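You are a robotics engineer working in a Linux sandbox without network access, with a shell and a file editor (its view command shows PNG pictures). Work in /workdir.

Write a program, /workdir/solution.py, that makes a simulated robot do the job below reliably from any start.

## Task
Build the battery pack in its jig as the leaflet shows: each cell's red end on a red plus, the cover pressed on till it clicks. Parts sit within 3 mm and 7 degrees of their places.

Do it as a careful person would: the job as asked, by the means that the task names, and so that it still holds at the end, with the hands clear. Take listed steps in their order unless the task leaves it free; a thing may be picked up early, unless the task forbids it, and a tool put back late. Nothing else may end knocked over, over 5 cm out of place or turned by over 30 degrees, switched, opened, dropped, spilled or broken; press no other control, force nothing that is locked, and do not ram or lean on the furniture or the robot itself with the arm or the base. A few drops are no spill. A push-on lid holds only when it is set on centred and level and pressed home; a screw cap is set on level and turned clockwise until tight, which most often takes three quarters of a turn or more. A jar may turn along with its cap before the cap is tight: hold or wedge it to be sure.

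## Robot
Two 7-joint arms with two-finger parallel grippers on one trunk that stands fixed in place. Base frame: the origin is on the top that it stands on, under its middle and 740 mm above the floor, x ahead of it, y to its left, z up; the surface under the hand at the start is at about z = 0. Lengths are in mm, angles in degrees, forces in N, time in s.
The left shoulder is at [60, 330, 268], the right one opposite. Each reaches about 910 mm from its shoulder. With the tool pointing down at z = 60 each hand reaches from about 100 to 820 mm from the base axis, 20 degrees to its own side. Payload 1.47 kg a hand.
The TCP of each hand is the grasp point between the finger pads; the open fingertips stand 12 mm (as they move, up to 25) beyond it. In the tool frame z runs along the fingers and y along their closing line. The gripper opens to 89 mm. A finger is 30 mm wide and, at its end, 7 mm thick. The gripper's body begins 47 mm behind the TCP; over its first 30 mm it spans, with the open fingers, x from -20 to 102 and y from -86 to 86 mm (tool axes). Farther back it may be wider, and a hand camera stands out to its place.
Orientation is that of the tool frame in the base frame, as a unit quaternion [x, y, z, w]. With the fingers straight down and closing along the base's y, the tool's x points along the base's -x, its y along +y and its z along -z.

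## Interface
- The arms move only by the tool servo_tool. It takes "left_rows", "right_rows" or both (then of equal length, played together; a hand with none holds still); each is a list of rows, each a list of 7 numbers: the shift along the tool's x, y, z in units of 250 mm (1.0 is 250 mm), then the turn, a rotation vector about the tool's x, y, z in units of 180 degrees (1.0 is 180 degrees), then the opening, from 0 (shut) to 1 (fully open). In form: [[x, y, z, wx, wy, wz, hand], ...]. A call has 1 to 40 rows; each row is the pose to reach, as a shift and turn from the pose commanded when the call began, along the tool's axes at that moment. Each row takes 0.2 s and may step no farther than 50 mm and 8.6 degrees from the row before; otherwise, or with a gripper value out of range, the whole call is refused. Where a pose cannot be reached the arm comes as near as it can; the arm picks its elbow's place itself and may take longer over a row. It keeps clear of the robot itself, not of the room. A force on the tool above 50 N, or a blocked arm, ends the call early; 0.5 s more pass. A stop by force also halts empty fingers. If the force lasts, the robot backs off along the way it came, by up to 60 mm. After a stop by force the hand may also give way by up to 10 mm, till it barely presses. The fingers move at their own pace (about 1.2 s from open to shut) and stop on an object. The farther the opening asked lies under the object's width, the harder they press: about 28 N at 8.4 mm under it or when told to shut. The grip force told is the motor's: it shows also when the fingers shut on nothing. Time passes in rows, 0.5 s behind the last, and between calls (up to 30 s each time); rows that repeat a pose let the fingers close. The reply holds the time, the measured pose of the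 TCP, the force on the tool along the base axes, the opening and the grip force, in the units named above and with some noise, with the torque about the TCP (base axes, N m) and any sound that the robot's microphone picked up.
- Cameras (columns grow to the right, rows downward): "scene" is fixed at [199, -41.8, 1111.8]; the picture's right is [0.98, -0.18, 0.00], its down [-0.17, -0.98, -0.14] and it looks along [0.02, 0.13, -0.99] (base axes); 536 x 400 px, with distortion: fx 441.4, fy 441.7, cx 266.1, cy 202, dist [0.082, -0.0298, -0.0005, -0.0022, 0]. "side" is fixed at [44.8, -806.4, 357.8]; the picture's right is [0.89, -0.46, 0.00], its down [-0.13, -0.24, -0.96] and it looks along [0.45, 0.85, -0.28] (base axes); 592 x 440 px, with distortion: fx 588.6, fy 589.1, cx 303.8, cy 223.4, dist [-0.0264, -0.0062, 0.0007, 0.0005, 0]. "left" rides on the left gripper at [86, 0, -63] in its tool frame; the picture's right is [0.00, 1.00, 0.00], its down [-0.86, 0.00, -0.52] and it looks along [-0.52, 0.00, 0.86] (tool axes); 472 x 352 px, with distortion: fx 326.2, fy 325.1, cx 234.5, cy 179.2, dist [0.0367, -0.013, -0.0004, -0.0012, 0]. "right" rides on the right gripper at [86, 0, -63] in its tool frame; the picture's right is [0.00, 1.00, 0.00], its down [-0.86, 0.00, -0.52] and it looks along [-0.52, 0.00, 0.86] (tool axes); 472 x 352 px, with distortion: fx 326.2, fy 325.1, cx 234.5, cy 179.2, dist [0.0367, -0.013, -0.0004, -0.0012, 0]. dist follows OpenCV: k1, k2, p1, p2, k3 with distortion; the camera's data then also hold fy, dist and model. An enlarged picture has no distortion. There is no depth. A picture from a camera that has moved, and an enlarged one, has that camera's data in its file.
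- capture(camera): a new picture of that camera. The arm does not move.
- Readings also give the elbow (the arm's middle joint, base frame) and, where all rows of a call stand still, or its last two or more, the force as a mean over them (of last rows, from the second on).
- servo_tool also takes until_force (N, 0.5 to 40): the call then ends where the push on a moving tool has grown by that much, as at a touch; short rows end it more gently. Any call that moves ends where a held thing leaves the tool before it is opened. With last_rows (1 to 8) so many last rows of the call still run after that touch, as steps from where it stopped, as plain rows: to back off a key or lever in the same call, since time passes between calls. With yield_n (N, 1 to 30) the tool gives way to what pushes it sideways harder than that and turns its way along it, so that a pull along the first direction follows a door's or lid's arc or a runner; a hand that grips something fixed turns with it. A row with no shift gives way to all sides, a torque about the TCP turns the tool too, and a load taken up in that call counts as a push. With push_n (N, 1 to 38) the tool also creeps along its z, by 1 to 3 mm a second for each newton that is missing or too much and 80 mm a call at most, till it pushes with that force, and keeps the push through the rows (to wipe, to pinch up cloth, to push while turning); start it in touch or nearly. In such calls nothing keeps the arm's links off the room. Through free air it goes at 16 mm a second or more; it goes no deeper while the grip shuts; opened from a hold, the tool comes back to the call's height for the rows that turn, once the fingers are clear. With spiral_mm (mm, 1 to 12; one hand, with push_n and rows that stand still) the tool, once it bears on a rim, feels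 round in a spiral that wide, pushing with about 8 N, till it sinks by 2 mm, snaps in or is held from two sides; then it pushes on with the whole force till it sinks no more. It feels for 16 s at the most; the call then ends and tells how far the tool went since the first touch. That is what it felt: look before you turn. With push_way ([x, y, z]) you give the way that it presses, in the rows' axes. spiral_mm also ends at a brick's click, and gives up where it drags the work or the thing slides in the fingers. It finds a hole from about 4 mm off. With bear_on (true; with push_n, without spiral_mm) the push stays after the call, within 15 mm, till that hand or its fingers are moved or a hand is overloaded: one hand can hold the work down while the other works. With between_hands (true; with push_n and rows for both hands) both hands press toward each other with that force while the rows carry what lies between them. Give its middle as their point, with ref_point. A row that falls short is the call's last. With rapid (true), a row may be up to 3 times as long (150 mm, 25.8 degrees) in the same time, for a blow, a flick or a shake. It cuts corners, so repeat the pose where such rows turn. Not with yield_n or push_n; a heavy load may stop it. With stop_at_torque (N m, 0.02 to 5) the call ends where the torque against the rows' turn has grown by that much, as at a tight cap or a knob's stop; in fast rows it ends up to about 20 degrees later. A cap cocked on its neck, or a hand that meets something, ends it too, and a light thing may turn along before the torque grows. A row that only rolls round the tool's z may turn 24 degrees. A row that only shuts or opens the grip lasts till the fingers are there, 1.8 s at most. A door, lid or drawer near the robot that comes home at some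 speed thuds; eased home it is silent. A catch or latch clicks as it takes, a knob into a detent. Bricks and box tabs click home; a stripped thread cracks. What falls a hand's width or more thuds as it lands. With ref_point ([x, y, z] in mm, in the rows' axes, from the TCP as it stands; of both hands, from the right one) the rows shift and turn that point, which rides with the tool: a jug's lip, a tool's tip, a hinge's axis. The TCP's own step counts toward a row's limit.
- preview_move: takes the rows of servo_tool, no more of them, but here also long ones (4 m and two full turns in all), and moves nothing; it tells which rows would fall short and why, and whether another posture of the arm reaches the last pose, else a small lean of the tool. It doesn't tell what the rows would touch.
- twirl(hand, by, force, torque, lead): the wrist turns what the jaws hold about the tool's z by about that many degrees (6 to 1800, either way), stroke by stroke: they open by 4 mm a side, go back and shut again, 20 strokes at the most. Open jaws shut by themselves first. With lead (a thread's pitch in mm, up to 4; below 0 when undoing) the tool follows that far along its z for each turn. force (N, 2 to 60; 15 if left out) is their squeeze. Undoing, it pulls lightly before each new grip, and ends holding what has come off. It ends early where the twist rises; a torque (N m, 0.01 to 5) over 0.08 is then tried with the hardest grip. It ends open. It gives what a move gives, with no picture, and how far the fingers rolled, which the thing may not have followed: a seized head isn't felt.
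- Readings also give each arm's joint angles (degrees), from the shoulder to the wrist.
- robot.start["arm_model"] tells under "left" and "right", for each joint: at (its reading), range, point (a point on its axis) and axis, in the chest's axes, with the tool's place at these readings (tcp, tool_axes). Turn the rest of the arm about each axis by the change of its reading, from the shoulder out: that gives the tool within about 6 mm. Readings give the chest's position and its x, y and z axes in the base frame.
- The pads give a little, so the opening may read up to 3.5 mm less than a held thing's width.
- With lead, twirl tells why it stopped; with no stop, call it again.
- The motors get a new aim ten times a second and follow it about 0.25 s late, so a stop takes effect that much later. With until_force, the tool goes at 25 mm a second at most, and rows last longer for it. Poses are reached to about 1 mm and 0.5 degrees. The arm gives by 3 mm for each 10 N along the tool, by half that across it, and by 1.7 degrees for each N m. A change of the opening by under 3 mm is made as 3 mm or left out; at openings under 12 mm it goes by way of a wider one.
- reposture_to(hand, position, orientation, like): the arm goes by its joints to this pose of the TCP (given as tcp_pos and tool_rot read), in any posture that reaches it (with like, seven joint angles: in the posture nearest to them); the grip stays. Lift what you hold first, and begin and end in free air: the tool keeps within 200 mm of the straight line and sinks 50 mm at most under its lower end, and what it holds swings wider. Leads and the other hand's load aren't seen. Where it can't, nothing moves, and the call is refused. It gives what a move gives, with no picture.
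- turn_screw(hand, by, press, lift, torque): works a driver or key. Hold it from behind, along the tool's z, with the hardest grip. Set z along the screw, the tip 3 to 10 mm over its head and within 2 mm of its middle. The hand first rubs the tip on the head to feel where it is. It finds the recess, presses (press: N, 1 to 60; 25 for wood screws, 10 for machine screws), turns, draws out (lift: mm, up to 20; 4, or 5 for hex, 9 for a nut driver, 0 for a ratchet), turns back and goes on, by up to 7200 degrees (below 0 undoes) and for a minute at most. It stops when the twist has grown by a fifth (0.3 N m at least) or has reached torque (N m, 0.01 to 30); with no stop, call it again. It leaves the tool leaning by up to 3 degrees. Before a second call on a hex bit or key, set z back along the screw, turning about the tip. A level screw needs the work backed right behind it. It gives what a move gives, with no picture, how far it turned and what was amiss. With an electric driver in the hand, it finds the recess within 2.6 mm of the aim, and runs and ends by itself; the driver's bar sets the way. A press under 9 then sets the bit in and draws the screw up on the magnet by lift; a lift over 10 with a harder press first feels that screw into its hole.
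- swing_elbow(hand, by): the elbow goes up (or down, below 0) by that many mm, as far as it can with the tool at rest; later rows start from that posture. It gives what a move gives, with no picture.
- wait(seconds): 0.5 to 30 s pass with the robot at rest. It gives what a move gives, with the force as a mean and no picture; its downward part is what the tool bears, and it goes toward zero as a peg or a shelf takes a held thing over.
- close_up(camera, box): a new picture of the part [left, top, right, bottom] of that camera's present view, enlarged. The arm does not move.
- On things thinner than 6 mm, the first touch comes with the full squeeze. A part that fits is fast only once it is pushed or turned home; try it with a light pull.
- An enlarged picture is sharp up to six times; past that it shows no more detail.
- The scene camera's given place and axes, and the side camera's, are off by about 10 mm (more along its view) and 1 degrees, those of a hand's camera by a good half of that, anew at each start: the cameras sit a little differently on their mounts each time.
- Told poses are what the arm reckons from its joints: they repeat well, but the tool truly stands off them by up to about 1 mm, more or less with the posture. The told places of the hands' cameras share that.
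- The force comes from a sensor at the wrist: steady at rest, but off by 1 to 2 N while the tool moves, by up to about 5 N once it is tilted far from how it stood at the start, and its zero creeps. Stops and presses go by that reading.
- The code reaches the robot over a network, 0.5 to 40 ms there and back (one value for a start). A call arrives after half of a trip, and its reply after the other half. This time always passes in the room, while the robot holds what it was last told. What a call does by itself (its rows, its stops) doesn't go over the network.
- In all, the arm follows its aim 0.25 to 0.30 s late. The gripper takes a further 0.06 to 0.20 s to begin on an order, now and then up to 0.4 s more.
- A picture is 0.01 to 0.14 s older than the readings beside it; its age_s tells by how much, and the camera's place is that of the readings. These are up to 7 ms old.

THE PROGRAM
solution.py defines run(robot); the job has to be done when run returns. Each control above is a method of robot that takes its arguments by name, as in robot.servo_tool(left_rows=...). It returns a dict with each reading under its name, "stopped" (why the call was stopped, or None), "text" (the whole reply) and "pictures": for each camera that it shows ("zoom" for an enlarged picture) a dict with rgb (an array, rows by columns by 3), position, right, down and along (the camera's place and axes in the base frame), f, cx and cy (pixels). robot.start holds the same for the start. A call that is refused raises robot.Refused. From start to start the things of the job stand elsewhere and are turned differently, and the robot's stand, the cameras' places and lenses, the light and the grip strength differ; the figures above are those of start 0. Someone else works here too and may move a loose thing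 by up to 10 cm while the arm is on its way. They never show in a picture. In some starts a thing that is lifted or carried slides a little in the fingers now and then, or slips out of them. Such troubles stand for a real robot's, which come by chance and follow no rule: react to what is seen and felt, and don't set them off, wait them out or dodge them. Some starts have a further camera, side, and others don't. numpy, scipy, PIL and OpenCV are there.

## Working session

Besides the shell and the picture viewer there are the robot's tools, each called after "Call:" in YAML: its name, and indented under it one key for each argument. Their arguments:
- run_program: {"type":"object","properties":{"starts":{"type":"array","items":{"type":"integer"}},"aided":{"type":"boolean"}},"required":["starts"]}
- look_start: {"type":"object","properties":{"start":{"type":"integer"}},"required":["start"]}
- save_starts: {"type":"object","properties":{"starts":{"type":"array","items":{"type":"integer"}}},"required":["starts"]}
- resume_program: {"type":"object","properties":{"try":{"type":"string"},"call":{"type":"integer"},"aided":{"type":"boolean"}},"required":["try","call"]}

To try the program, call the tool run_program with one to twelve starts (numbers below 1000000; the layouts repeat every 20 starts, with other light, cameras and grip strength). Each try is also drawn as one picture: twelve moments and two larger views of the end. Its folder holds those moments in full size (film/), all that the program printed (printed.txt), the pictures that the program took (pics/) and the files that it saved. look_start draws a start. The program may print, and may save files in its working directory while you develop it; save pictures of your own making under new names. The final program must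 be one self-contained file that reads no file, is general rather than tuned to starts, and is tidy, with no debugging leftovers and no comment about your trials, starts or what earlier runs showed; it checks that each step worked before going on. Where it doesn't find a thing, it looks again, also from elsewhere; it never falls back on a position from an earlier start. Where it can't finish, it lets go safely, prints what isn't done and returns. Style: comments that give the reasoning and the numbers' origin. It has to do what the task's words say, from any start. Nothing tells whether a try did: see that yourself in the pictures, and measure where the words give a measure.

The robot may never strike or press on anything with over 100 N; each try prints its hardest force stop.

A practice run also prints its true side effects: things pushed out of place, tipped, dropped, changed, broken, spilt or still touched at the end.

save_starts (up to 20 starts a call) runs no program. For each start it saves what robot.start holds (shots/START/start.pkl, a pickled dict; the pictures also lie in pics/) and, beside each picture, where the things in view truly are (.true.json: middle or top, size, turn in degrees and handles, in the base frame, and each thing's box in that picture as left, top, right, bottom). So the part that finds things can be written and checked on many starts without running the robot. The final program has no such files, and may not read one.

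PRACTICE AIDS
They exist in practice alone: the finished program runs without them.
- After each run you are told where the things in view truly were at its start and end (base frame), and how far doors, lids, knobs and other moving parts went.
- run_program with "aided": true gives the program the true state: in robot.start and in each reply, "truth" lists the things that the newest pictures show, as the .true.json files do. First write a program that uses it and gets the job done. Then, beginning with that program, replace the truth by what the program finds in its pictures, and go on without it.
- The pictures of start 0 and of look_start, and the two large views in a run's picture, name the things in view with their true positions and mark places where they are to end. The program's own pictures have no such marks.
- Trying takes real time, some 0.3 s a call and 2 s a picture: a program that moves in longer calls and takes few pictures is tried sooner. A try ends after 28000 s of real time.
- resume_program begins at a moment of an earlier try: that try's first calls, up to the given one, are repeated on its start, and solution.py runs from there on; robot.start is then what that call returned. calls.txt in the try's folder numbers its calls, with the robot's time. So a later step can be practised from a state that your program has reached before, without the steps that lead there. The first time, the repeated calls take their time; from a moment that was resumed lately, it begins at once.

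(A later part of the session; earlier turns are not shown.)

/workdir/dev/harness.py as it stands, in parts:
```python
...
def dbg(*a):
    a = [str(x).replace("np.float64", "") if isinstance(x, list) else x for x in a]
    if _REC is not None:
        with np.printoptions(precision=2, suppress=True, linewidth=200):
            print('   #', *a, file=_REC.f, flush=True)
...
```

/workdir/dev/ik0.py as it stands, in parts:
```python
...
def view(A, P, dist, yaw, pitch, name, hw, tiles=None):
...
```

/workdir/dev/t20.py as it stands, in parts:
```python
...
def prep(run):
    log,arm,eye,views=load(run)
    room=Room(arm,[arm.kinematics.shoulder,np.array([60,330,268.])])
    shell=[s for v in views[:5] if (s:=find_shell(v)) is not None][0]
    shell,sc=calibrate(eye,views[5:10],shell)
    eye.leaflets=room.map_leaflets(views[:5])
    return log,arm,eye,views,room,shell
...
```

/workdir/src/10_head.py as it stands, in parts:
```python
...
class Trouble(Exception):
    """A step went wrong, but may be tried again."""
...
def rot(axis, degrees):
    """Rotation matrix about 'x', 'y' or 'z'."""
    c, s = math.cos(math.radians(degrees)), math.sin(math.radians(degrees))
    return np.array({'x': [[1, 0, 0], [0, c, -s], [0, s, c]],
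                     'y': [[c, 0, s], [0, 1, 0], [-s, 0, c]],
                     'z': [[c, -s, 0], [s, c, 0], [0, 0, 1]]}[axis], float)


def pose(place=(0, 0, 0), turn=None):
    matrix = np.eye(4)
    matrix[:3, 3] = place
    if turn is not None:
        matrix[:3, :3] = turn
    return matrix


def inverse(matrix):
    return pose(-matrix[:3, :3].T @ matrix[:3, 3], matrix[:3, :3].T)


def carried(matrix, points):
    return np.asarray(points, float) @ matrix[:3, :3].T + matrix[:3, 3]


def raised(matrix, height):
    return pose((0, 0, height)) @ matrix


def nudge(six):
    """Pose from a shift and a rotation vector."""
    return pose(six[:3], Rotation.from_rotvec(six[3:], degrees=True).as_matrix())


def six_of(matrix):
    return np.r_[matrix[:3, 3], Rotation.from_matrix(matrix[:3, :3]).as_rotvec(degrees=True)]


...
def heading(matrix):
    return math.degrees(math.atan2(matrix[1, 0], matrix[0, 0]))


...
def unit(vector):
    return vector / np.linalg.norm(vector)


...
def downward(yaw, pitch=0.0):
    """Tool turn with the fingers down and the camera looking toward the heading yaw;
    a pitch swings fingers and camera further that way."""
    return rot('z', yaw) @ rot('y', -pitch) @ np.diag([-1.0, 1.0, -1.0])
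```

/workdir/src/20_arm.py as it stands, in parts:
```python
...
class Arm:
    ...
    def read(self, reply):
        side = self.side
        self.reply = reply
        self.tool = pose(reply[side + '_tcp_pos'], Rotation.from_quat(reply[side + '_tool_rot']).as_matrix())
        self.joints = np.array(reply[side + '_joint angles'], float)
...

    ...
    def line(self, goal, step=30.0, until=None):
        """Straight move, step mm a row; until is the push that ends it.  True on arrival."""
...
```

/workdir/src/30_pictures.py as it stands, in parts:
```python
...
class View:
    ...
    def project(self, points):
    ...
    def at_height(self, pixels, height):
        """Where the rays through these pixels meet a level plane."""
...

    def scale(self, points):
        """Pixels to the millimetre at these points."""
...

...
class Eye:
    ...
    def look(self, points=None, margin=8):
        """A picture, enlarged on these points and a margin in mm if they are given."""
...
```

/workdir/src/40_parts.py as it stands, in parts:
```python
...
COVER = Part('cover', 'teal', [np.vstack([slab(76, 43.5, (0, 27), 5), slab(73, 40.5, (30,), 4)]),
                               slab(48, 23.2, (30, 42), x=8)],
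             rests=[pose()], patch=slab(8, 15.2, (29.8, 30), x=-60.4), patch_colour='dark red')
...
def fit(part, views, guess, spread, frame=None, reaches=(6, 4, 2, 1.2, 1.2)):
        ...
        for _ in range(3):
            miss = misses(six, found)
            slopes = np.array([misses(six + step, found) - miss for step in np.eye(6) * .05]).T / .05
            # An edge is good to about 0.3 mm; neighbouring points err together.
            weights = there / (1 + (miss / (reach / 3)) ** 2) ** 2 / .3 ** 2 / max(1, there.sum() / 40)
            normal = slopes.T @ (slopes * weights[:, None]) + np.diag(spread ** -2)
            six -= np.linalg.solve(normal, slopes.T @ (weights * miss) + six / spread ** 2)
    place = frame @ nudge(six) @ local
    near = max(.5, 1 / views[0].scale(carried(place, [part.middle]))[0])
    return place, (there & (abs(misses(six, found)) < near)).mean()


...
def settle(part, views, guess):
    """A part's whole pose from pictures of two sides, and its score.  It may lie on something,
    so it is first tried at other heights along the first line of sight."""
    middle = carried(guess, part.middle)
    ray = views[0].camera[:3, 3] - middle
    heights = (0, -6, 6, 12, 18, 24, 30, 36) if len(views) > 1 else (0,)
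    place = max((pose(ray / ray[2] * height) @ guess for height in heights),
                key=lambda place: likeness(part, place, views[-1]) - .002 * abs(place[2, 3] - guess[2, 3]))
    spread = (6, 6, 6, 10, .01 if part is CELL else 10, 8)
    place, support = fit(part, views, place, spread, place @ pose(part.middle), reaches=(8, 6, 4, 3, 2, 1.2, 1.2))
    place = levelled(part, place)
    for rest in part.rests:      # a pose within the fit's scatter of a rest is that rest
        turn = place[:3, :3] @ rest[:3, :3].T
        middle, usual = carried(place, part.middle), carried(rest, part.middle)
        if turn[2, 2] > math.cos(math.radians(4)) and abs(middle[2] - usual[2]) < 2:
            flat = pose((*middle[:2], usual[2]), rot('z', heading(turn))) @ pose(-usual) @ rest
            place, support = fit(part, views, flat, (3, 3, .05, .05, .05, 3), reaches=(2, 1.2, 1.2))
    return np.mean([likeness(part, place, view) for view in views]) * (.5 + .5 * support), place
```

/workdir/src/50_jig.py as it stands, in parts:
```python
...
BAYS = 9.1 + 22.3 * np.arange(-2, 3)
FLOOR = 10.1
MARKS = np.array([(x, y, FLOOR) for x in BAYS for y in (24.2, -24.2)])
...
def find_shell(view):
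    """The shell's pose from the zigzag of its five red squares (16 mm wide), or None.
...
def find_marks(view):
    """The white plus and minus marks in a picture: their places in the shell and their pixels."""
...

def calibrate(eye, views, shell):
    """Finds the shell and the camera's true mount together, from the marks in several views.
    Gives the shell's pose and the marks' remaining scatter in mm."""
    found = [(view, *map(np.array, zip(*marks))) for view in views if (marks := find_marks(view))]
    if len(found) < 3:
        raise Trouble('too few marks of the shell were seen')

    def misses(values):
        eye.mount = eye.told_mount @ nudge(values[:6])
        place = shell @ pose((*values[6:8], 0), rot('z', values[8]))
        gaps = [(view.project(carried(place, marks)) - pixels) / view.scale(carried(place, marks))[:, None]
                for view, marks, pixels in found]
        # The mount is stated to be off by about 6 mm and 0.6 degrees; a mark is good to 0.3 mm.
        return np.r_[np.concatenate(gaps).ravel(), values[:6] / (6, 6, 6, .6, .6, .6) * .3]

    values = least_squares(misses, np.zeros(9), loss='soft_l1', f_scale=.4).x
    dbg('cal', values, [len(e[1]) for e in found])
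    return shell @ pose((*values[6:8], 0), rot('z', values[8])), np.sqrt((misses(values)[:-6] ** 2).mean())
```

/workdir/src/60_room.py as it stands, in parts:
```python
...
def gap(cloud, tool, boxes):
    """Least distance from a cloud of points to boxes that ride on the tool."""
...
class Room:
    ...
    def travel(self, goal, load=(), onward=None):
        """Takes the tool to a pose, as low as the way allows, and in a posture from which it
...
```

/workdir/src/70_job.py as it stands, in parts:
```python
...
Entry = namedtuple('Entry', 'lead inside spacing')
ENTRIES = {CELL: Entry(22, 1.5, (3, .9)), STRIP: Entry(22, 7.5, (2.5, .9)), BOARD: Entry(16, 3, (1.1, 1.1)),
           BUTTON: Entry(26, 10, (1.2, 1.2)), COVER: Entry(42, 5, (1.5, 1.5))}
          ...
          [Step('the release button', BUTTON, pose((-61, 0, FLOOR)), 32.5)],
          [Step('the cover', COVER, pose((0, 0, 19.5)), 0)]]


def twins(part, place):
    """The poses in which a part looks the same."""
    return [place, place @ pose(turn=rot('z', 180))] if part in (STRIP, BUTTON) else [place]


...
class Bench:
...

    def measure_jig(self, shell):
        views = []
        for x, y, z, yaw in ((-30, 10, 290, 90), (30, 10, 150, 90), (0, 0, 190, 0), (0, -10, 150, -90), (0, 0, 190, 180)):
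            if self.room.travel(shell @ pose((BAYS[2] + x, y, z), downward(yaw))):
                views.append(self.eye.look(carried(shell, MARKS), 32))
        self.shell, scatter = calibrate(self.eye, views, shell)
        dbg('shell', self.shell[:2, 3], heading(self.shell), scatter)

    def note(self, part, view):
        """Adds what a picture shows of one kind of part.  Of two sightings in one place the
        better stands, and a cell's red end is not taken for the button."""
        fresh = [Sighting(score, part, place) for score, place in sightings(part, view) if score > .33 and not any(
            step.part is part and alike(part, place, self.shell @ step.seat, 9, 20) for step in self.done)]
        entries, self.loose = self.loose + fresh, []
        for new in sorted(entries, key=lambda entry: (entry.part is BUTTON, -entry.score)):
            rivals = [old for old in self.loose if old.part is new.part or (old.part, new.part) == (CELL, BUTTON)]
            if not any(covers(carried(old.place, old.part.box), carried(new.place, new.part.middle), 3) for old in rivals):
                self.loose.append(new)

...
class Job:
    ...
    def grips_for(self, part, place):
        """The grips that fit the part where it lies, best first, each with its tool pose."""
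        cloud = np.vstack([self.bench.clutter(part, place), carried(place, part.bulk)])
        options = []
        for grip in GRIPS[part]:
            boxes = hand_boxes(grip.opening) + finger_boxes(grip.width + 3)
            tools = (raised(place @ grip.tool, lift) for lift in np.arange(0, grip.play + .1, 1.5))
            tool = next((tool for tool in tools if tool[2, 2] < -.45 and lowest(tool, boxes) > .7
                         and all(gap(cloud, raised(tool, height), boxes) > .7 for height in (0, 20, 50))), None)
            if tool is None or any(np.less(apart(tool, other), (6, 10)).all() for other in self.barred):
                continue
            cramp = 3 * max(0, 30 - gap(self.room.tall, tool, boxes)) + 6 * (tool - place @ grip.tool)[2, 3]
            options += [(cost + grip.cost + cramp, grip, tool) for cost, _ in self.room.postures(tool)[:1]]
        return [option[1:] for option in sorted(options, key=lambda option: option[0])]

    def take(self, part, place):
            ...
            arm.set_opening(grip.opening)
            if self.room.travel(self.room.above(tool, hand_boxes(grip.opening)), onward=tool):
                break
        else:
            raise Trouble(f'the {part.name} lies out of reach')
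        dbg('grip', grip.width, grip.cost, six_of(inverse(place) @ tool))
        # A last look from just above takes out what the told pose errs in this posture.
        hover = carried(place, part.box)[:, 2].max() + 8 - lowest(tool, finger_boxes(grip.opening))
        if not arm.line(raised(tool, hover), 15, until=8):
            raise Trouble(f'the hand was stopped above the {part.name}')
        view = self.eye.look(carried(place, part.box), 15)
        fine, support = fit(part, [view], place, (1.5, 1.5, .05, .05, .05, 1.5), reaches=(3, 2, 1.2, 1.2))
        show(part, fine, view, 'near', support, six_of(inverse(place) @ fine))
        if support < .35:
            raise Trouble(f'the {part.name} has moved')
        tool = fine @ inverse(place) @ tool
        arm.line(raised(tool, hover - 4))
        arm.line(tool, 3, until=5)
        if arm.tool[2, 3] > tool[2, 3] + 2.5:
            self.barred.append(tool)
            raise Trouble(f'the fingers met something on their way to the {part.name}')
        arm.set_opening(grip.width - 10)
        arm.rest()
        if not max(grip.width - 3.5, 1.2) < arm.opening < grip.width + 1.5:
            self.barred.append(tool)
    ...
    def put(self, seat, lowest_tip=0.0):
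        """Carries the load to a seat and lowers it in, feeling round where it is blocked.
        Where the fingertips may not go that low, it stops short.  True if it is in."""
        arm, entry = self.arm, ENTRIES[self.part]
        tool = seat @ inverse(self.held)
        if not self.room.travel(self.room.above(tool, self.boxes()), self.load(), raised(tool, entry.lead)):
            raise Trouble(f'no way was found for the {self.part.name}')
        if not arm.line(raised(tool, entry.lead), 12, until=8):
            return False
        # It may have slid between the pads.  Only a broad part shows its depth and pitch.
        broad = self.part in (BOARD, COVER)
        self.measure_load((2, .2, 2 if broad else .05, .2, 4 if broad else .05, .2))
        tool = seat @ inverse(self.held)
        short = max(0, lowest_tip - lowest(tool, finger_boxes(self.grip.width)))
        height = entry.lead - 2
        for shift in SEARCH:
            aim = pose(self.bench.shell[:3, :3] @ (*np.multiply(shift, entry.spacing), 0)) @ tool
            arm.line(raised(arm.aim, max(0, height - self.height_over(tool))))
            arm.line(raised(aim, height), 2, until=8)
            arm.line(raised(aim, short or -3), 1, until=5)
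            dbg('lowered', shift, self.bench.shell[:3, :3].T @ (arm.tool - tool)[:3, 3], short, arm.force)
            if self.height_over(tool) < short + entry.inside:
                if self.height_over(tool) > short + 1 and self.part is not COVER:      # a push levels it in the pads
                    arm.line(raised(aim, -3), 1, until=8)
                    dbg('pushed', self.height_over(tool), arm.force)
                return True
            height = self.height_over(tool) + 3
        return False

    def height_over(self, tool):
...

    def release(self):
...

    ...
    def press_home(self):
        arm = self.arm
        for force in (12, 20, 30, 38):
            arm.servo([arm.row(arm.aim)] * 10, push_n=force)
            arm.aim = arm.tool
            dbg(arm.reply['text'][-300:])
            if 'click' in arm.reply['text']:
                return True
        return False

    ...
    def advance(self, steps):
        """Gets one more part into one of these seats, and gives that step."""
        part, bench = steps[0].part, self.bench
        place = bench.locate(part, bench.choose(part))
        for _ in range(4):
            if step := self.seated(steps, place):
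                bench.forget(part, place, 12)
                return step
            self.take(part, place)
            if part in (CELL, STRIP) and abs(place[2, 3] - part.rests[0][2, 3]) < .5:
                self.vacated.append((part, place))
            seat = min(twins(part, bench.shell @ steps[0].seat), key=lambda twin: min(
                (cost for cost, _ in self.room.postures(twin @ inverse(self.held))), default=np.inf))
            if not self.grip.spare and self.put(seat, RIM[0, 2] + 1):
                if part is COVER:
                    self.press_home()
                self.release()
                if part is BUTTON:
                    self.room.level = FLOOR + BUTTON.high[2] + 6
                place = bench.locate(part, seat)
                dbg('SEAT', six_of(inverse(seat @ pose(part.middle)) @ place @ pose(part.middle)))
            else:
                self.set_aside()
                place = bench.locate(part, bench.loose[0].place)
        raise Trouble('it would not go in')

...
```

View /workdir/pics/m.png

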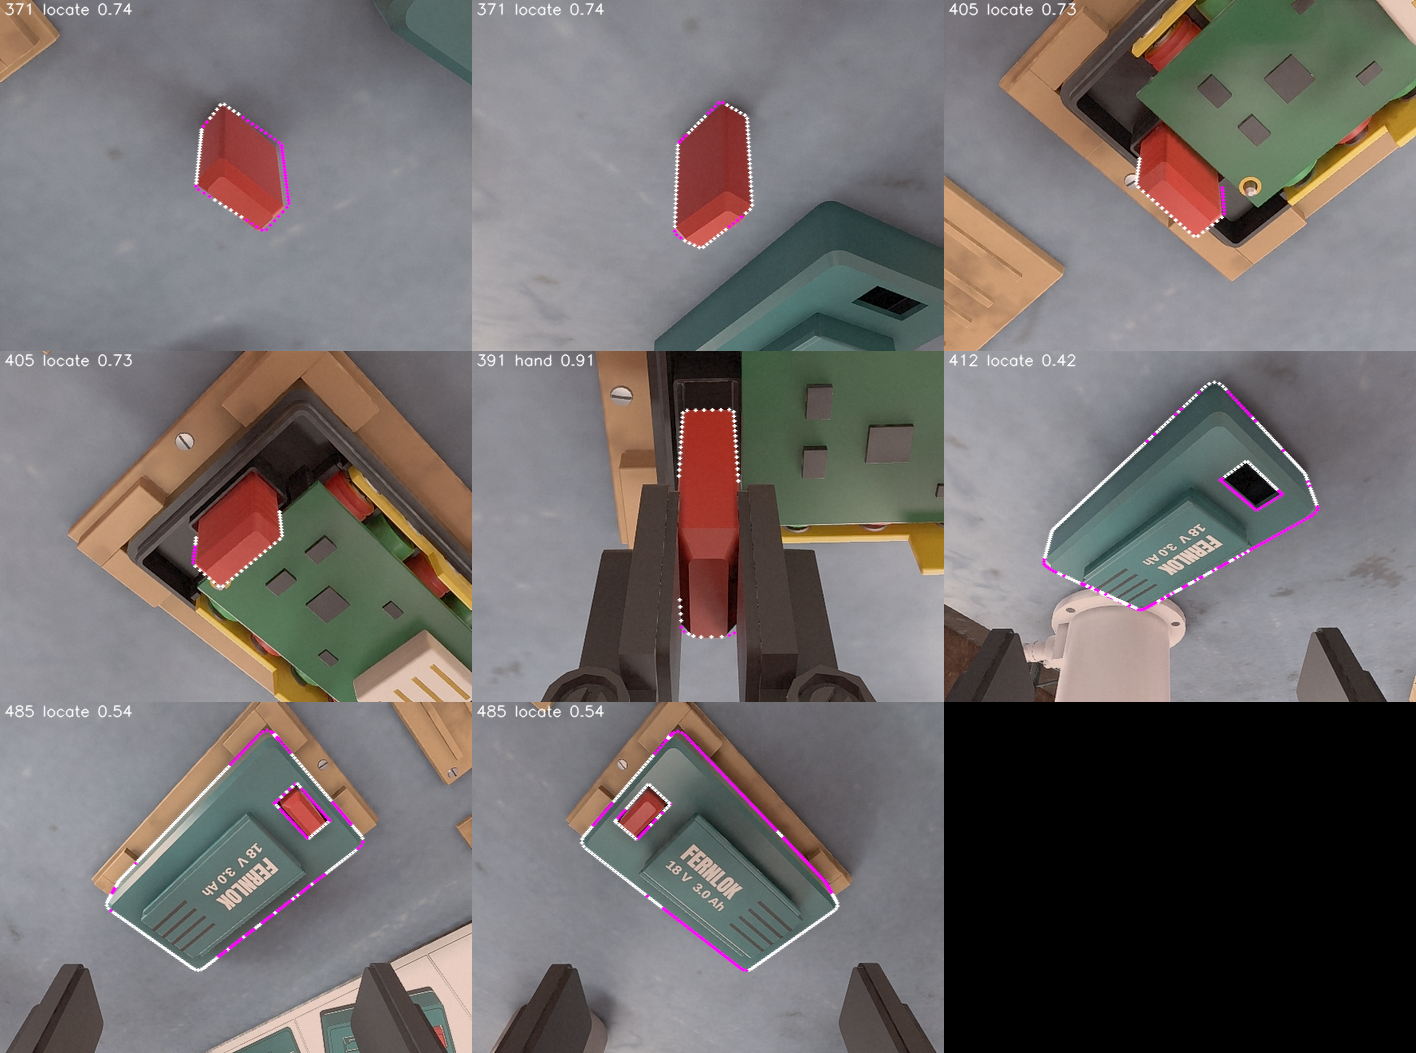

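```bash
cd /workdir && python3 - <<'E'
p='src/50_jig.py'; s=open(p).read()
a=s.index('def calibrate')
s=s[:a]+'''def calibrate(eye, views, shell):
    """Finds the shell and the camera's true mount together, from the marks in several views.
    Gives the shell's pose and the marks' remaining scatter in mm."""
    found = [(view, *map(np.array, zip(*marks))) for view in views if (marks := find_marks(view))]
    if len(found) < 3:
        raise Trouble('too few marks of the shell were seen')

    def misses(values):
        eye.mount = eye.told_mount @ nudge(values[:6])
        place = shell @ pose((*values[6:8], 0), rot('z', values[8]))
        # As angles, in mm at 150 mm, since the arm's own errors grow with the distance.
        gaps = [(view.project(carried(place, marks)) - pixels) / view.lens[0, 0] * 150 for view, marks, pixels in found]
        # The mount is stated to be off by about 6 mm and 0.6 degrees; a mark is good to 0.2 mm.
        return np.r_[np.concatenate(gaps).ravel(), values[:6] / (6, 6, 6, .6, .6, .6) * .2]

    values = least_squares(misses, np.zeros(9), loss='soft_l1', f_scale=.4).x
    scatter = np.sqrt((misses(values)[:-6] ** 2).mean())
    shell = shell @ pose((*values[6:8], 0), rot('z', values[8]))
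    dbg('cal', values, [len(e[1]) for e in found], scatter)
    dbg('per view', np.array([carried(inverse(shell), view.at_height(pixels, FLOOR)).mean(axis=0)[:2] - marks.mean(axis=0)[:2] for view, marks, pixels in found]).round(2).tolist())
    return shell, scatter
'''
open(p,'w').write(s)

p='src/40_parts.py'; s=open(p).read()
s=s.replace("    near = max(.5, 1 / views[0].scale(carried(place, [part.middle]))[0])\n","    near = max(.4 * reaches[-1], 1 / views[0].scale(carried(place, [part.middle]))[0])\n")
s=s.replace("reaches=(8, 6, 4, 3, 2, 1.2, 1.2))","reaches=(8, 6, 4, 3, 2.5, 2.5))").replace("(3, 3, .05, .05, .05, 3), reaches=(2, 1.2, 1.2))","(3, 3, .05, .05, .05, 5), reaches=(3, 2.5, 2.5))")
open(p,'w').write(s)

p='src/70_job.py'; s=open(p).read()
a=s.index('    def measure_jig'); b=s.index('    def note')
s=s[:a]+'''    def measure_jig(self, shell):
        """Pictures from afar settle the camera's tilt; those from the four sides at working
        height, taken once that is known, settle where the parts have to go."""
        views = []
        for stations in (((90, 290), (0, 190), (-90, 190), (180, 240)), ((180, 75), (90, 75), (0, 75), (-90, 75))):
            for yaw, height in stations:
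                if self.room.travel(shell @ pose((BAYS[2], 0, height), downward(yaw)) @ pose((.4 * (height - 75), 0, 0))):
                    views.append(self.eye.look(carried(shell, MARKS), 32))
            shell, scatter = calibrate(self.eye, views, shell)
        self.shell = shell
        dbg('shell', self.shell[:2, 3], heading(self.shell), scatter)

'''+s[b:]
s=s.replace('''            tools = (raised(place @ grip.tool, lift) for lift in np.arange(0, grip.play + .1, 1.5))
''','''            tools = (withdrawn(place @ grip.tool, lift) for lift in np.arange(0, grip.play + .1, 1.5))
''').replace("all(gap(cloud, raised(tool, height), boxes) > .7 for height in (0, 20, 50))","all(gap(cloud, withdrawn(tool, way), boxes) > .7 for way in (0, 20, 40))")
s=s.replace("arm.line(raised(tool, hover), 15, until=8)","arm.line(withdrawn(tool, hover), 15, until=8)").replace("arm.line(raised(tool, hover - 4))","arm.line(withdrawn(tool, hover - 4))")
s=s.replace("(1.5, 1.5, .05, .05, .05, 1.5), reaches=(3, 2, 1.2, 1.2))","(1.5, 1.5, .05, .05, .05, 3), reaches=(3, 3, 2, 1.2, 1.2))")
s=s.replace('''def twins(''','''def withdrawn(tool, way):
    """A tool pose that far up, as steeply as the faces of the pads allow."""
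    return pose(way * unit(np.array([0, 0, 1]) - tool[2, 1] * tool[:3, 1])) @ tool


def twins(''')
s=s.replace('''            arm.line(raised(aim, short or -3), 1, until=5)
''','''            free = arm.line(raised(aim, short or -4), 1, until=3 if short else 5)
''').replace('''            if self.height_over(tool) < short + entry.inside:
                if self.height_over(tool) > short + 1 and self.part is not COVER:      # a push levels it in the pads
                    arm.line(raised(aim, -3), 1, until=8)
                    dbg('pushed', self.height_over(tool), arm.force)
                return True
''','''            if free or not short and self.height_over(tool) < entry.inside:
                if not short and self.height_over(tool) > 1 and self.part is not COVER:      # a push levels it in the pads
                    arm.line(raised(aim, -4), 1, until=10)
                    dbg('pushed', self.height_over(tool), arm.force)
                return True
''').replace("CELL: Entry(22, 1.5, (3, .9))","CELL: Entry(22, 3, (3, .9))")
s=s.replace("pose((0, 0, 19.5)), 0)]]","pose((0, 0, 18)), 0)]]")
s=s.replace('''            dbg(arm.reply['text'][-300:])
            if 'click' in arm.reply['text']:''','''            if any(sound in arm.reply['text'] for sound in ('snap', 'click')):''').replace("for force in (12, 20, 30, 38):","for force in (14, 22, 30, 38):")
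s=s.replace('''                if part is COVER:
                    self.press_home()
                self.release()
''','''                snapped = part is COVER and self.press_home()
                self.release()
''').replace('''                dbg('SEAT', six_of(inverse(seat @ pose(part.middle)) @ place @ pose(part.middle)))
''','''                dbg('SEAT', six_of(inverse(seat @ pose(part.middle)) @ place @ pose(part.middle)))
                if snapped:
                    return steps[0]
''')
open(p,'w').write(s)
for p in ('dev/t20.py',):
    s=open(p).read(); s=s.replace("shell,sc=calibrate(eye,views[5:10],shell)","n=[i for i,v in enumerate(views) if i>=5 and v.call<40 and find_shell(v) is not None]; shell,sc=calibrate(eye,[views[i] for i in n[:4]],shell); shell,sc=calibrate(eye,[views[i] for i in n],shell)")
    open(p,'w').write(s)
E
cat > dev/sum.sh <<'E'
#!/bin/bash
# short account of runs: dev/sum.sh 012
for d in /workdir/runs/$1*; do echo "== $(basename $d): $(tail -1 $d/printed.txt 2>/dev/null | cut -c1-100)"
awk '/# =====/{name=$0; sub(/.*===== (the )?/,"",name)} /TROUBLE|ASIDE|pushed|HAND/{l=$0; sub(/^ *# /,"",l); print "  " last " " name ": " substr(l,1,110)} /lowered/{ if ($0 !~ /\(0, 0\)/) n[name]++ } /^[0-9]/{last=$1} END{for(k in n) print "  extra tries " k ": " n[k]}' $d/calls.log; done
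E
chmod +x dev/sum.sh; dev/build.sh
```

```text
1420 solution.py
```

Call:
run_program:
  starts: [1,2,3,4,5,16]
  aided: true

```text
start 1: the program ran to its end; ended at 625 s after 508 calls; force stops 0; side effects: none; picture: runs/012_start1/film.png
truly, at the start (base frame, mm): battery cell middle [242.0, 216.0, 15.0], turned -81.0 degrees; battery cell middle [248.0, 184.0, 15.0], turned -81.0 degrees; battery cell middle [253.0, 151.0, 15.0], turned -81.0 degrees; battery cell middle [258.0, 118.0, 15.0], turned -81.0 degrees; battery cell middle [264.0, 86.0, 15.0], turned -81.0 degrees; contact strip middle [342.0, 130.0, 20.0], turned -81.0 degrees; contact strip middle [382.0, 136.0, 20.0], turned -81.0 degrees; circuit board middle [498.0, -396.0, 7.0], turned -78.0 degrees; release button middle [375.0, -18.0, 23.0], turned -162.0 degrees; battery cover middle [206.0, -315.0, 21.0], turned 105.0 degrees; battery leaflet middle [542.0, -24.0, 133.0], turned -91.0 degrees; battery lower shell middle [258.0, -76.0, 22.0], turned -81.0 degrees
truly, at the end (base frame, mm): battery cell middle [264.0, -107.0, 19.0], turned 99.0 degrees; battery cell middle [256.0, -63.0, 19.0], turned 99.0 degrees; battery cell middle [267.0, -129.0, 19.0], turned -81.0 degrees; battery cell middle [260.0, -85.0, 19.0], turned -81.0 degrees; battery cell middle [253.0, -42.0, 19.0], turned -81.0 degrees; contact strip middle [192.0, -99.0, 8.0], turned -77.0 degrees; contact strip middle [365.0, 99.0, 11.0], turned -81.0 degrees; circuit board middle [498.0, -396.0, 7.0], turned -78.0 degrees; release button middle [375.0, -18.0, 23.0], turned -162.0 degrees; battery cover middle [206.0, -315.0, 21.0], turned 105.0 degrees; battery lower shell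 middle [259.0, -76.0, 22.0], turned -81.0 degrees; battery leaflet middle [542.0, -24.0, 133.0], turned -91.0 degrees
the cell in bay 5: it slipped out of the fingers
the cell in bay 5: it slipped out of the fingers
the near contact strip: it slipped out of the fingers
the near contact strip: it slipped out of the fingers
the near contact strip: the contact strip lies out of reach
the near contact strip: the contact strip lies out of reach
the near contact strip: the contact strip lies out of reach
Not done: the contact strip lies out of reach

start 2: the program ran to its end; ended at 670 s after 522 calls; force stops 0; side effects: none; picture: runs/012_start2/film.png
truly, at the start (base frame, mm): battery cell middle [242.0, 216.0, 15.0], turned -81.0 degrees; battery cell middle [248.0, 184.0, 15.0], turned -81.0 degrees; battery cell middle [253.0, 151.0, 15.0], turned -81.0 degrees; battery cell middle [258.0, 118.0, 15.0], turned -81.0 degrees; battery cell middle [263.0, 86.0, 15.0], turned -81.0 degrees; contact strip middle [342.0, 130.0, 20.0], turned -81.0 degrees; contact strip middle [382.0, 136.0, 20.0], turned -81.0 degrees; circuit board middle [485.0, -396.0, 7.0], turned 168.0 degrees; release button middle [404.0, -3.0, 23.0], turned -89.0 degrees; battery cover middle [260.0, -338.0, 21.0], turned -169.0 degrees; battery leaflet middle [568.0, 0.0, 133.0], turned -84.0 degrees; battery lower shell middle [258.0, -76.0, 22.0], turned -81.0 degrees
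truly, at the end (base frame, mm): battery cell middle [263.0, -106.0, 19.0], turned 99.0 degrees; battery cell middle [256.0, -62.0, 19.0], turned 99.0 degrees; battery cell middle [266.0, -128.0, 19.0], turned -80.0 degrees; battery cell middle [260.0, -84.0, 19.0], turned -81.0 degrees; battery cell middle [252.0, -40.0, 19.0], turned -81.0 degrees; contact strip middle [294.0, -79.0, 26.0], turned -81.0 degrees; contact strip middle [223.0, -90.0, 26.0], turned -81.0 degrees; circuit board middle [259.0, -84.0, 37.0], turned -81.0 degrees; release button middle [248.0, -15.0, 33.0], turned -81.0 degrees; battery cover middle [258.0, -76.0, 39.0], turned -81.0 degrees; battery lower shell middle [258.0, -76.0, 22.0], turned -81.0 degrees; battery leaflet middle [568.0, 0.0, 133.0], turned -84.0 degrees
the circuit board: the circuit board has moved
Done.

start 3: the program ran to its end; ended at 618 s after 470 calls; force stops 0; side effects: none; picture: runs/012_start3/film.png
truly, at the start (base frame, mm): battery cell middle [292.0, 216.0, 15.0], turned -81.0 degrees; battery cell middle [298.0, 184.0, 15.0], turned -81.0 degrees; battery cell middle [303.0, 151.0, 15.0], turned -81.0 degrees; battery cell middle [308.0, 118.0, 15.0], turned -81.0 degrees; battery cell middle [313.0, 86.0, 15.0], turned -81.0 degrees; contact strip middle [392.0, 130.0, 20.0], turned -81.0 degrees; contact strip middle [432.0, 136.0, 20.0], turned -81.0 degrees; circuit board middle [433.0, -169.0, 7.0], turned -97.0 degrees; release button middle [175.0, -184.0, 23.0], turned 78.0 degrees; battery cover middle [232.0, -395.0, 21.0], turned 76.0 degrees; battery lower shell middle [308.0, -76.0, 22.0], turned -81.0 degrees; battery leaflet middle [608.0, 34.0,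 133.0], turned -84.0 degrees
truly, at the end (base frame, mm): battery cell middle [313.0, -107.0, 19.0], turned 99.0 degrees; battery cell middle [306.0, -63.0, 19.0], turned 100.0 degrees; battery cell middle [317.0, -129.0, 19.0], turned -81.0 degrees; battery cell middle [310.0, -84.0, 19.0], turned -81.0 degrees; battery cell middle [303.0, -41.0, 19.0], turned -81.0 degrees; contact strip middle [346.0, -78.0, 26.0], turned -81.0 degrees; contact strip middle [274.0, -90.0, 26.0], turned -81.0 degrees; circuit board middle [309.0, -85.0, 37.0], turned -81.0 degrees; release button middle [299.0, -15.0, 33.0], turned 99.0 degrees; battery cover middle [309.0, -76.0, 39.0], turned -81.0 degrees; battery lower shell middle [309.0, -76.0, 22.0], turned -81.0 degrees; battery leaflet middle [608.0, 34.0, 133.0], turned -84.0 degrees
Done.

start 4: the program ran to its end; ended at 774 s after 611 calls; force stops 0; side effects: none; picture: runs/012_start4/film.png
truly, at the start (base frame, mm): battery cell middle [292.0, 216.0, 15.0], turned -81.0 degrees; battery cell middle [298.0, 184.0, 15.0], turned -81.0 degrees; battery cell middle [303.0, 151.0, 15.0], turned -81.0 degrees; battery cell middle [308.0, 118.0, 15.0], turned -81.0 degrees; battery cell middle [313.0, 86.0, 15.0], turned -81.0 degrees; contact strip middle [392.0, 130.0, 20.0], turned -81.0 degrees; contact strip middle [432.0, 136.0, 20.0], turned -81.0 degrees; circuit board middle [409.0, -392.0, 7.0], turned -93.0 degrees; release button middle [406.0, -11.0, 23.0], turned -78.0 degrees; battery cover middle [239.0, -409.0, 21.0], turned 117.0 degrees; battery leaflet middle [598.0, 9.0, 133.0], turned -85.0 degrees; battery lower shell middle [308.0, -76.0, 22.0], turned -81.0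 degrees
truly, at the end (base frame, mm): battery cell middle [313.0, -106.0, 19.0], turned 99.0 degrees; battery cell middle [306.0, -63.0, 19.0], turned 99.0 degrees; battery cell middle [317.0, -129.0, 19.0], turned -81.0 degrees; battery cell middle [310.0, -85.0, 19.0], turned -80.0 degrees; battery cell middle [302.0, -41.0, 19.0], turned -80.0 degrees; contact strip middle [346.0, -79.0, 26.0], turned -81.0 degrees; contact strip middle [274.0, -91.0, 26.0], turned -81.0 degrees; circuit board middle [310.0, -85.0, 37.0], turned -81.0 degrees; release button middle [299.0, -16.0, 33.0], turned -81.0 degrees; battery cover middle [308.0, -76.0, 39.0], turned -81.0 degrees; battery lower shell middle [308.0, -76.0, 22.0], turned -81.0 degrees; battery leaflet middle [598.0, 9.0, 133.0], turned -85.0 degrees
the cell in bay 4: it slipped out of the fingers
the near contact strip: it slipped out of the fingers
the cover: the cover has moved
Done.

start 5: the program ran to its end; ended at 663 s after 539 calls; force stops 0; side effects: none; picture: runs/012_start5/film.png
truly, at the start (base frame, mm): battery cell middle [243.0, 316.0, 15.0], turned -81.0 degrees; battery cell middle [248.0, 284.0, 15.0], turned -81.0 degrees; battery cell middle [253.0, 251.0, 15.0], turned -81.0 degrees; battery cell middle [258.0, 218.0, 15.0], turned -81.0 degrees; battery cell middle [263.0, 186.0, 15.0], turned -81.0 degrees; contact strip middle [342.0, 230.0, 20.0], turned -81.0 degrees; contact strip middle [382.0, 236.0, 20.0], turned -81.0 degrees; circuit board middle [463.0, -228.0, 7.0], turned 178.0 degrees; release button middle [250.0, 135.0, 23.0], turned -31.0 degrees; battery cover middle [164.0, -143.0, 21.0], turned -20.0 degrees; battery leaflet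 middle [552.0, 141.0, 133.0], turned -79.0 degrees; battery lower shell middle [258.0, 24.0, 22.0], turned -81.0 degrees
truly, at the end (base frame, mm): battery cell middle [263.0, -7.0, 19.0], turned 99.0 degrees; battery cell middle [256.0, 38.0, 19.0], turned 99.0 degrees; battery cell middle [266.0, -29.0, 19.0], turned -81.0 degrees; battery cell middle [260.0, 16.0, 19.0], turned -81.0 degrees; battery cell middle [252.0, 59.0, 19.0], turned -81.0 degrees; contact strip middle [295.0, 21.0, 26.0], turned -81.0 degrees; contact strip middle [224.0, 10.0, 26.0], turned -81.0 degrees; circuit board middle [259.0, 15.0, 37.0], turned -81.0 degrees; release button middle [250.0, 135.0, 23.0], turned -31.0 degrees; battery cover middle [164.0, -143.0, 21.0], turned -20.0 degrees; battery lower shell middle [258.0, 24.0, 22.0], turned -81.0 degrees; battery leaflet middle [552.0, 141.0, 133.0], turned -79.0 degrees
the cell in bay 1: it slipped out of the fingers
the cell in bay 2: it slipped out of the fingers
the circuit board: it slipped out of the fingers
the circuit board: the circuit board is not where it was expected
the circuit board: the circuit board is not where it was expected
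the circuit board: the circuit board is not where it was expected
the circuit board: the circuit board is not where it was expected
Not done: the circuit board is not where it was expected

start 16: the program ran to its end; ended at 87 s after 66 calls; force stops 0; side effects: bp cell4 is still touched; picture: runs/012_start16/film.png
truly, at the start (base frame, mm): battery cell middle [192.0, 316.0, 15.0], turned -81.0 degrees; battery cell middle [198.0, 284.0, 15.0], turned -81.0 degrees; battery cell middle [203.0, 251.0, 15.0], turned -81.0 degrees; battery cell middle [208.0, 218.0, 15.0], turned -81.0 degrees; battery cell middle [213.0, 186.0, 15.0], turned -81.0 degrees; contact strip middle [292.0, 230.0, 20.0], turned -81.0 degrees; contact strip middle [332.0, 236.0, 20.0], turned -81.0 degrees; circuit board middle [344.0, -204.0, 7.0], turned 84.0 degrees; release button middle [378.0, -332.0, 23.0], turned -117.0 degrees; battery cover middle [150.0, -189.0, 21.0], turned -42.0 degrees; battery leaflet middle [523.0, 46.0, 133.0], turned -84.0 degrees; battery lower shell middle [208.0, 24.0, 22.0], turned -81.0 degrees
truly, at the end (base frame, mm): battery cell middle [192.0, 316.0, 15.0], turned -81.0 degrees; battery cell middle [198.0, 284.0, 15.0], turned -81.0 degrees; battery cell middle [203.0, 251.0, 15.0], turned -81.0 degrees; battery cell middle [208.0, 218.0, 15.0], turned -81.0 degrees; battery cell middle [213.0, 186.0, 65.0], turned -81.0 degrees; contact strip middle [292.0, 230.0, 20.0], turned -81.0 degrees; contact strip middle [332.0, 236.0, 20.0], turned -81.0 degrees; circuit board middle [344.0, -204.0, 7.0], turned 84.0 degrees; release button middle [378.0, -332.0, 23.0], turned -117.0 degrees; battery cover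 middle [150.0, -189.0, 21.0], turned -42.0 degrees; battery lower shell middle [208.0, 24.0, 22.0], turned -81.0 degrees; battery leaflet middle [523.0, 46.0, 133.0], turned -84.0 degrees
Not done: there is no room to put the cell down
```

```bash
cd /workdir && dev/sum.sh 012; for r in 1 2 3 4 5 16; do grep -E '# (per view|cal)' runs/012_start$r/calls.log | tail -2 | cut -c1-200; done; grep -h -B3 'slipped' runs/012*/calls.log | grep -v '#' | cut -c1-150 | sed 's/ q \[[^]]*\]//'
```

```text
== 012_start1: Not done: the contact strip lies out of reach
  145 cell in bay 5: TROUBLE it slipped out of the fingers
  183 cell in bay 5: TROUBLE it slipped out of the fingers
  360 far contact strip: pushed 1.8830089531868168 [0.9 0.  1. ]
  393 near contact strip: TROUBLE it slipped out of the fingers
  433 near contact strip: TROUBLE it slipped out of the fingers
  458 near contact strip: TROUBLE the contact strip lies out of reach
  483 near contact strip: TROUBLE the contact strip lies out of reach
  508 near contact strip: TROUBLE the contact strip lies out of reach
  extra tries cell in bay 2: 1
== 012_start16: Not done: there is no room to put the cell down
  65 cell in bay 1: ASIDE
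== 012_start2: Done.
  365 circuit board: TROUBLE the circuit board has moved
  extra tries far contact strip: 3
  extra tries cell in bay 1: 1
  extra tries cell in bay 4: 2
  extra tries near contact strip: 1
== 012_start3: Done.
  extra tries far contact strip: 2
  extra tries release button: 1
== 012_start4: Done.
  234 cell in bay 4: ASIDE
  268 cell in bay 4: TROUBLE it slipped out of the fingers
  392 near contact strip: TROUBLE it slipped out of the fingers
  549 cover: TROUBLE the cover has moved
  extra tries cell in bay 3: 2
  extra tries cell in bay 4: 1
  extra tries release button: 1
== 012_start5: Not done: the circuit board is not where it was expected
  63 cell in bay 1: TROUBLE it slipped out of the fingers
  226 cell in bay 2: TROUBLE it slipped out of the fingers
  399 near contact strip: pushed -2.449295822213763 [-0.8 -0.8  3.3]
  439 circuit board: TROUBLE it slipped out of the fingers
  464 circuit board: TROUBLE the circuit board is not where it was expected
  489 circuit board: TROUBLE the circuit board is not where it was expected
  514 circuit board: TROUBLE the circuit board is not where it was expected
  539 circuit board: TROUBLE the circuit board is not where it was expected
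   # cal [ 2.93  2.09  7.42  0.02 -0.24 -0.02 -0.15  0.04  0.13] [10, 10, 10, 10, 6, 6, 5, 6] 0.18619339250274652
   # per view [[0.04, -0.17], [0.18, -0.2], [0.24, 0.11], [-0.07, 0.01], [-0.41, 0.0], [0.04, 0.06], [-0.12, 0.04], [0.0, 0.1]]
   # cal [-5.36  1.45 -0.09 -0.47 -0.21  0.1  -0.06 -0.06  0.44] [10, 10, 10, 10, 8, 6, 6, 7] 0.2648355820706004
   # per view [[-0.15, -0.22], [0.16, -0.11], [0.08, 0.1], [-0.15, 0.12], [-0.62, 0.05], [-0.06, -0.12], [0.03, -0.13], [0.19, 0.26]]
   # cal [-3.12 -0.32  7.28 -0.08 -0.03 -0.64  0.12 -0.27  0.81] [10, 10, 10, 10, 7, 6, 5, 8] 0.27064956259514605
   # per view [[-0.05, -0.13], [0.06, 0.08], [-0.08, 0.32], [-0.41, 0.05], [-0.16, -0.28], [0.2, 0.01], [-0.0, -0.1], [0.02, -0.01]]
   # cal [  0.91  -0.66 -17.45  -0.22  -0.18  -0.68  -0.26  -0.2    0.72] [10, 10, 10, 10, 8, 9, 7, 10] 0.28989480775496995
   # per view [[0.25, 0.08], [0.31, 0.17], [0.18, 0.23], [0.12, 0.05], [0.07, -0.19], [-0.13, -0.14], [0.17, 0.04], [-0.21, 0.07]]
   # cal [-5.48 -0.01  2.1  -0.23 -0.59  0.61 -0.1  -0.19 -0.35] [10, 10, 9, 9, 6, 5, 4, 5] 0.19798386277237187
   # per view [[-0.03, -0.34], [0.46, 0.1], [0.08, 0.07], [-0.0, 0.23], [-0.44, -0.06], [0.06, -0.15], [-0.02, -0.0], [-0.08, 0.2]]
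   # cal [ 0.13  2.82 16.73 -0.25 -0.4  -0.76 -0.13 -0.38  0.93] [10, 10, 10, 10, 8, 8, 5, 10] 0.26363675505591466
   # per view [[-0.25, -0.14], [0.17, -0.02], [-0.04, 0.41], [-0.38, 0.21], [-0.45, 0.02], [-0.07, -0.22], [-0.06, -0.24], [0.2, 0.03]]
144 servo  t 185.3 [252.9, 150.1, 58.3] f [0.1, 0.3, 0.0] w 64.4 0.9  
145 servo  t 185.8 [253.3, 150.7, 65.3] f [0.1, 0.0, 0.3] w 54.9 0.1 stopped in row 1 (right hand): the held thing left
--
182 close_u {'box': [83, 137, 371, 352]} 
183 servo  t 228.6 [255.9, 149.6, 58.3] f [0.0, 0.0, 0.0] w 54.9 0.0 stopped in row 4 (right hand): the held thing left
--
391 servo  t 482.0 [382.1, 134.7, 73.1] f [0.8, -0.1, 0.0] w 2.3 19.6  
392 servo  t 483.0 [381.9, 135.2, 101.3] f [0.7, -0.1, -0.2] w 2.3 19.6  
393 servo  t 484.9 [336.3, 70.5, 122.0] f [0.7, -0.1, 0.2] w 0.0 17.5 stopped in row 7 (right hand): the held thing le
--
431 servo  t 526.1 [295.9, -81.2, 79.4] f [0.8, 0.0, 0.4] w 2.3 20.0  
432 servo  t 527.0 [296.0, -80.8, 101.6] f [0.7, 0.0, 0.3] w 2.3 19.6  
433 servo  t 529.2 [224.5, -91.0, 101.0] f [0.8, -0.1, 0.4] w 0.0 18.2 stopped in row 7 (right hand): the held thing l
--
267 close_u {'box': [115, 168, 353, 345]} 
268 servo  t 341.3 [312.9, 86.3, 58.1] f [0.3, 0.2, 0.3] w 54.8 0.1 stopped in row 5 (right hand): the held thing left
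--
391 close_u {'box': [45, 71, 421, 352]} 
392 servo  t 493.3 [431.5, 134.1, 69.5] f [0.5, 0.1, 0.2] w 0.0 20.4 stopped in row 4 (right hand): the held thing left
--
62 servo  t 85.1 [262.2, 186.2, 57.8] f [-0.1, -0.4, -0.6] w 64.8 25.0  
63 servo  t 86.3 [262.5, 186.5, 84.2] f [-0.3, -0.1, 0.2] w 54.9 0.0 stopped in row 2 (right hand): the held thing lef
--
224 servo  t 286.7 [247.2, 283.8, 58.4] f [0.1, 0.0, -0.2] w 64.8 25.6  
225 servo  t 287.7 [247.3, 284.2, 83.9] f [0.1, -0.1, -0.2] w 64.8 25.9  
226 servo  t 289.8 [262.6, 222.2, 93.6] f [0.3, 0.0, 0.2] w 54.9 0.1 stopped in row 9 (right hand): the held thing left 
--
438 servo  t 556.6 [263.0, -8.3, 77.4] f [-0.1, -0.2, -0.1] w 33.9 24.9  
439 servo {'until_force': 8} t 557.6 [263.2, -10.3, 78.3] f [-0.1, -0.1, 0.0] w 24.1 0.2 stopped in row 2 (right hand)
```

```bash
cd /workdir && tail -32 runs/012_start16/calls.log | cut -c1-260
```

```text
   # per view [[-0.25, -0.14], [0.17, -0.02], [-0.04, 0.41], [-0.38, 0.21], [-0.45, 0.02], [-0.07, -0.22], [-0.06, -0.24], [0.2, 0.03]]
   # shell [208.19  24.07] -80.89312529757116 0.26363675505591466
   # loose [cell 0.80 [196, 284, 15] -81 0] [cell 0.80 [191, 316, 15] -80 0] [cell 0.80 [201, 251, 15] -81 0] [cell 0.78 [206, 218, 15] -81 0] [cell 0.77 [212, 185, 15] -81 0] [board 0.62 [343, -205, 6] 84 0] [cover 0.60 [150, -188, 21] -42 0] [strip 0.59 [291
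   # ===== the cell in bay 1
45 servo  t 63.2 [209.9, 15.0, 74.4] f [0.2, -0.1, -0.2] w 88.8 0.1 q [52, -2, 14, 148, 1, 34, 58]  
46 repos  t 65.1 [236.8, 164.6, 161.4] f [0.0, 0.2, -0.1] w 88.8 0.0 q [66, 14, 5, 110, -2, 56, 107]  
47 wait {'seconds': 0.5} t 66.1 [236.7, 164.2, 161.3] f [0.1, 0.1, -0.2] w 88.8 0.0 q [66, 14, 5, 110, -2, 55, 107]  
48 close_u {'box': [108, 68, 357, 254]} 
49 repos  t 68.6 [231.7, 209.3, 161.0] f [0.4, -0.1, -0.3] w 88.8 0.1 q [70, 22, 2, 100, -1, 59, 19]  
50 wait {'seconds': 0.5} t 69.6 [231.5, 209.1, 161.2] f [0.3, -0.1, -0.2] w 88.8 0.0 q [70, 22, 2, 100, -1, 59, 19]  
51 close_u {'box': [111, 66, 359, 252]} 
   # locate cell 0.87 1 truth err [-0.  -0.5  0.3] yaw 0.1 tilt 90
   # locate cell 0.87 1 truth err [-0.  -0.5  0.3] yaw 0.1 tilt 90
52 servo  t 74.1 [231.5, 209.2, 161.1] f [0.2, -0.2, -0.2] w 28.8 0.1 q [70, 22, 2, 100, -1, 59, 19]  
53 repos  t 75.8 [213.3, 185.3, 80.0] f [0.2, 0.1, -0.2] w 28.8 0.2 q [73, 24, 0, 111, 0, 45, 64]  
54 preview  every row is in reach
   # grip 18.6 330.0 [  0.     0.    25.7  127.28 127.28   0.  ]
55 servo {'until_force': 8} t 77.3 [212.9, 186.0, 57.1] f [0.3, 0.1, -0.2] w 28.8 0.2 q [73, 26, 0, 112, 0, 42, 64]  
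56 wait {'seconds': 0.5} t 78.3 [212.9, 186.0, 57.4] f [0.3, 0.1, -0.2] w 28.8 0.2 q [73, 26, 0, 112, 0, 42, 64]  
57 close_u {'box': [54, 75, 424, 351]} 
   # near cell 0.99 [ 0.08 -0.48 -0.01 -0.    0.    0.09] truth err [-0.5 -0.6  0.3] yaw 0.2 tilt 90
58 servo  t 79.1 [212.1, 185.2, 53.0] f [0.3, 0.2, -0.2] w 28.8 0.0 q [73, 27, 0, 112, 0, 42, 64]  
59 servo {'until_force': 5} t 80.6 [212.4, 185.5, 41.2] f [0.3, 0.1, -0.1] w 28.8 0.0 q [73, 28, 0, 112, 0, 40, 64]  
60 servo  t 82.0 [212.4, 185.5, 41.1] f [0.4, 0.1, -0.2] w 17.6 23.6 q [73, 28, 0, 112, 0, 40, 64]  
61 wait {'seconds': 0.5} t 83.0 [212.4, 185.5, 41.1] f [0.2, 0.0, -0.2] w 17.6 23.2 q [73, 28, 0, 112, 0, 40, 64]  
62 wait {'seconds': 0.5} t 84.0 [212.4, 185.5, 41.1] f [0.2, 0.0, 0.0] w 17.6 23.6 q [73, 28, 0, 112, 0, 40, 64]  
63 close_u {'box': [74, 107, 402, 352]} 
   # hand cell 0.85 [-0.21 -0.57 -0.03  0.1  -0.01 -0.04] truth err [-0.4  0.1  0.1] yaw 0.2 tilt 90
64 servo  t 85.4 [212.6, 185.1, 65.2] f [0.4, 0.0, -0.8] w 17.6 23.5 q [73, 25, 0, 112, 0, 43, 64]  
65 servo  t 86.4 [212.2, 185.7, 90.8] f [0.2, 0.0, -0.9] w 17.6 23.2 q [73, 23, 1, 111, 0, 46, 65]  
   # ASIDE
66 servo  t 87.2 [212.2, 185.8, 90.4] f [0.2, 0.0, -0.7] w 17.6 23.5 q [73, 23, 0, 111, 0, 46, 65]  
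```

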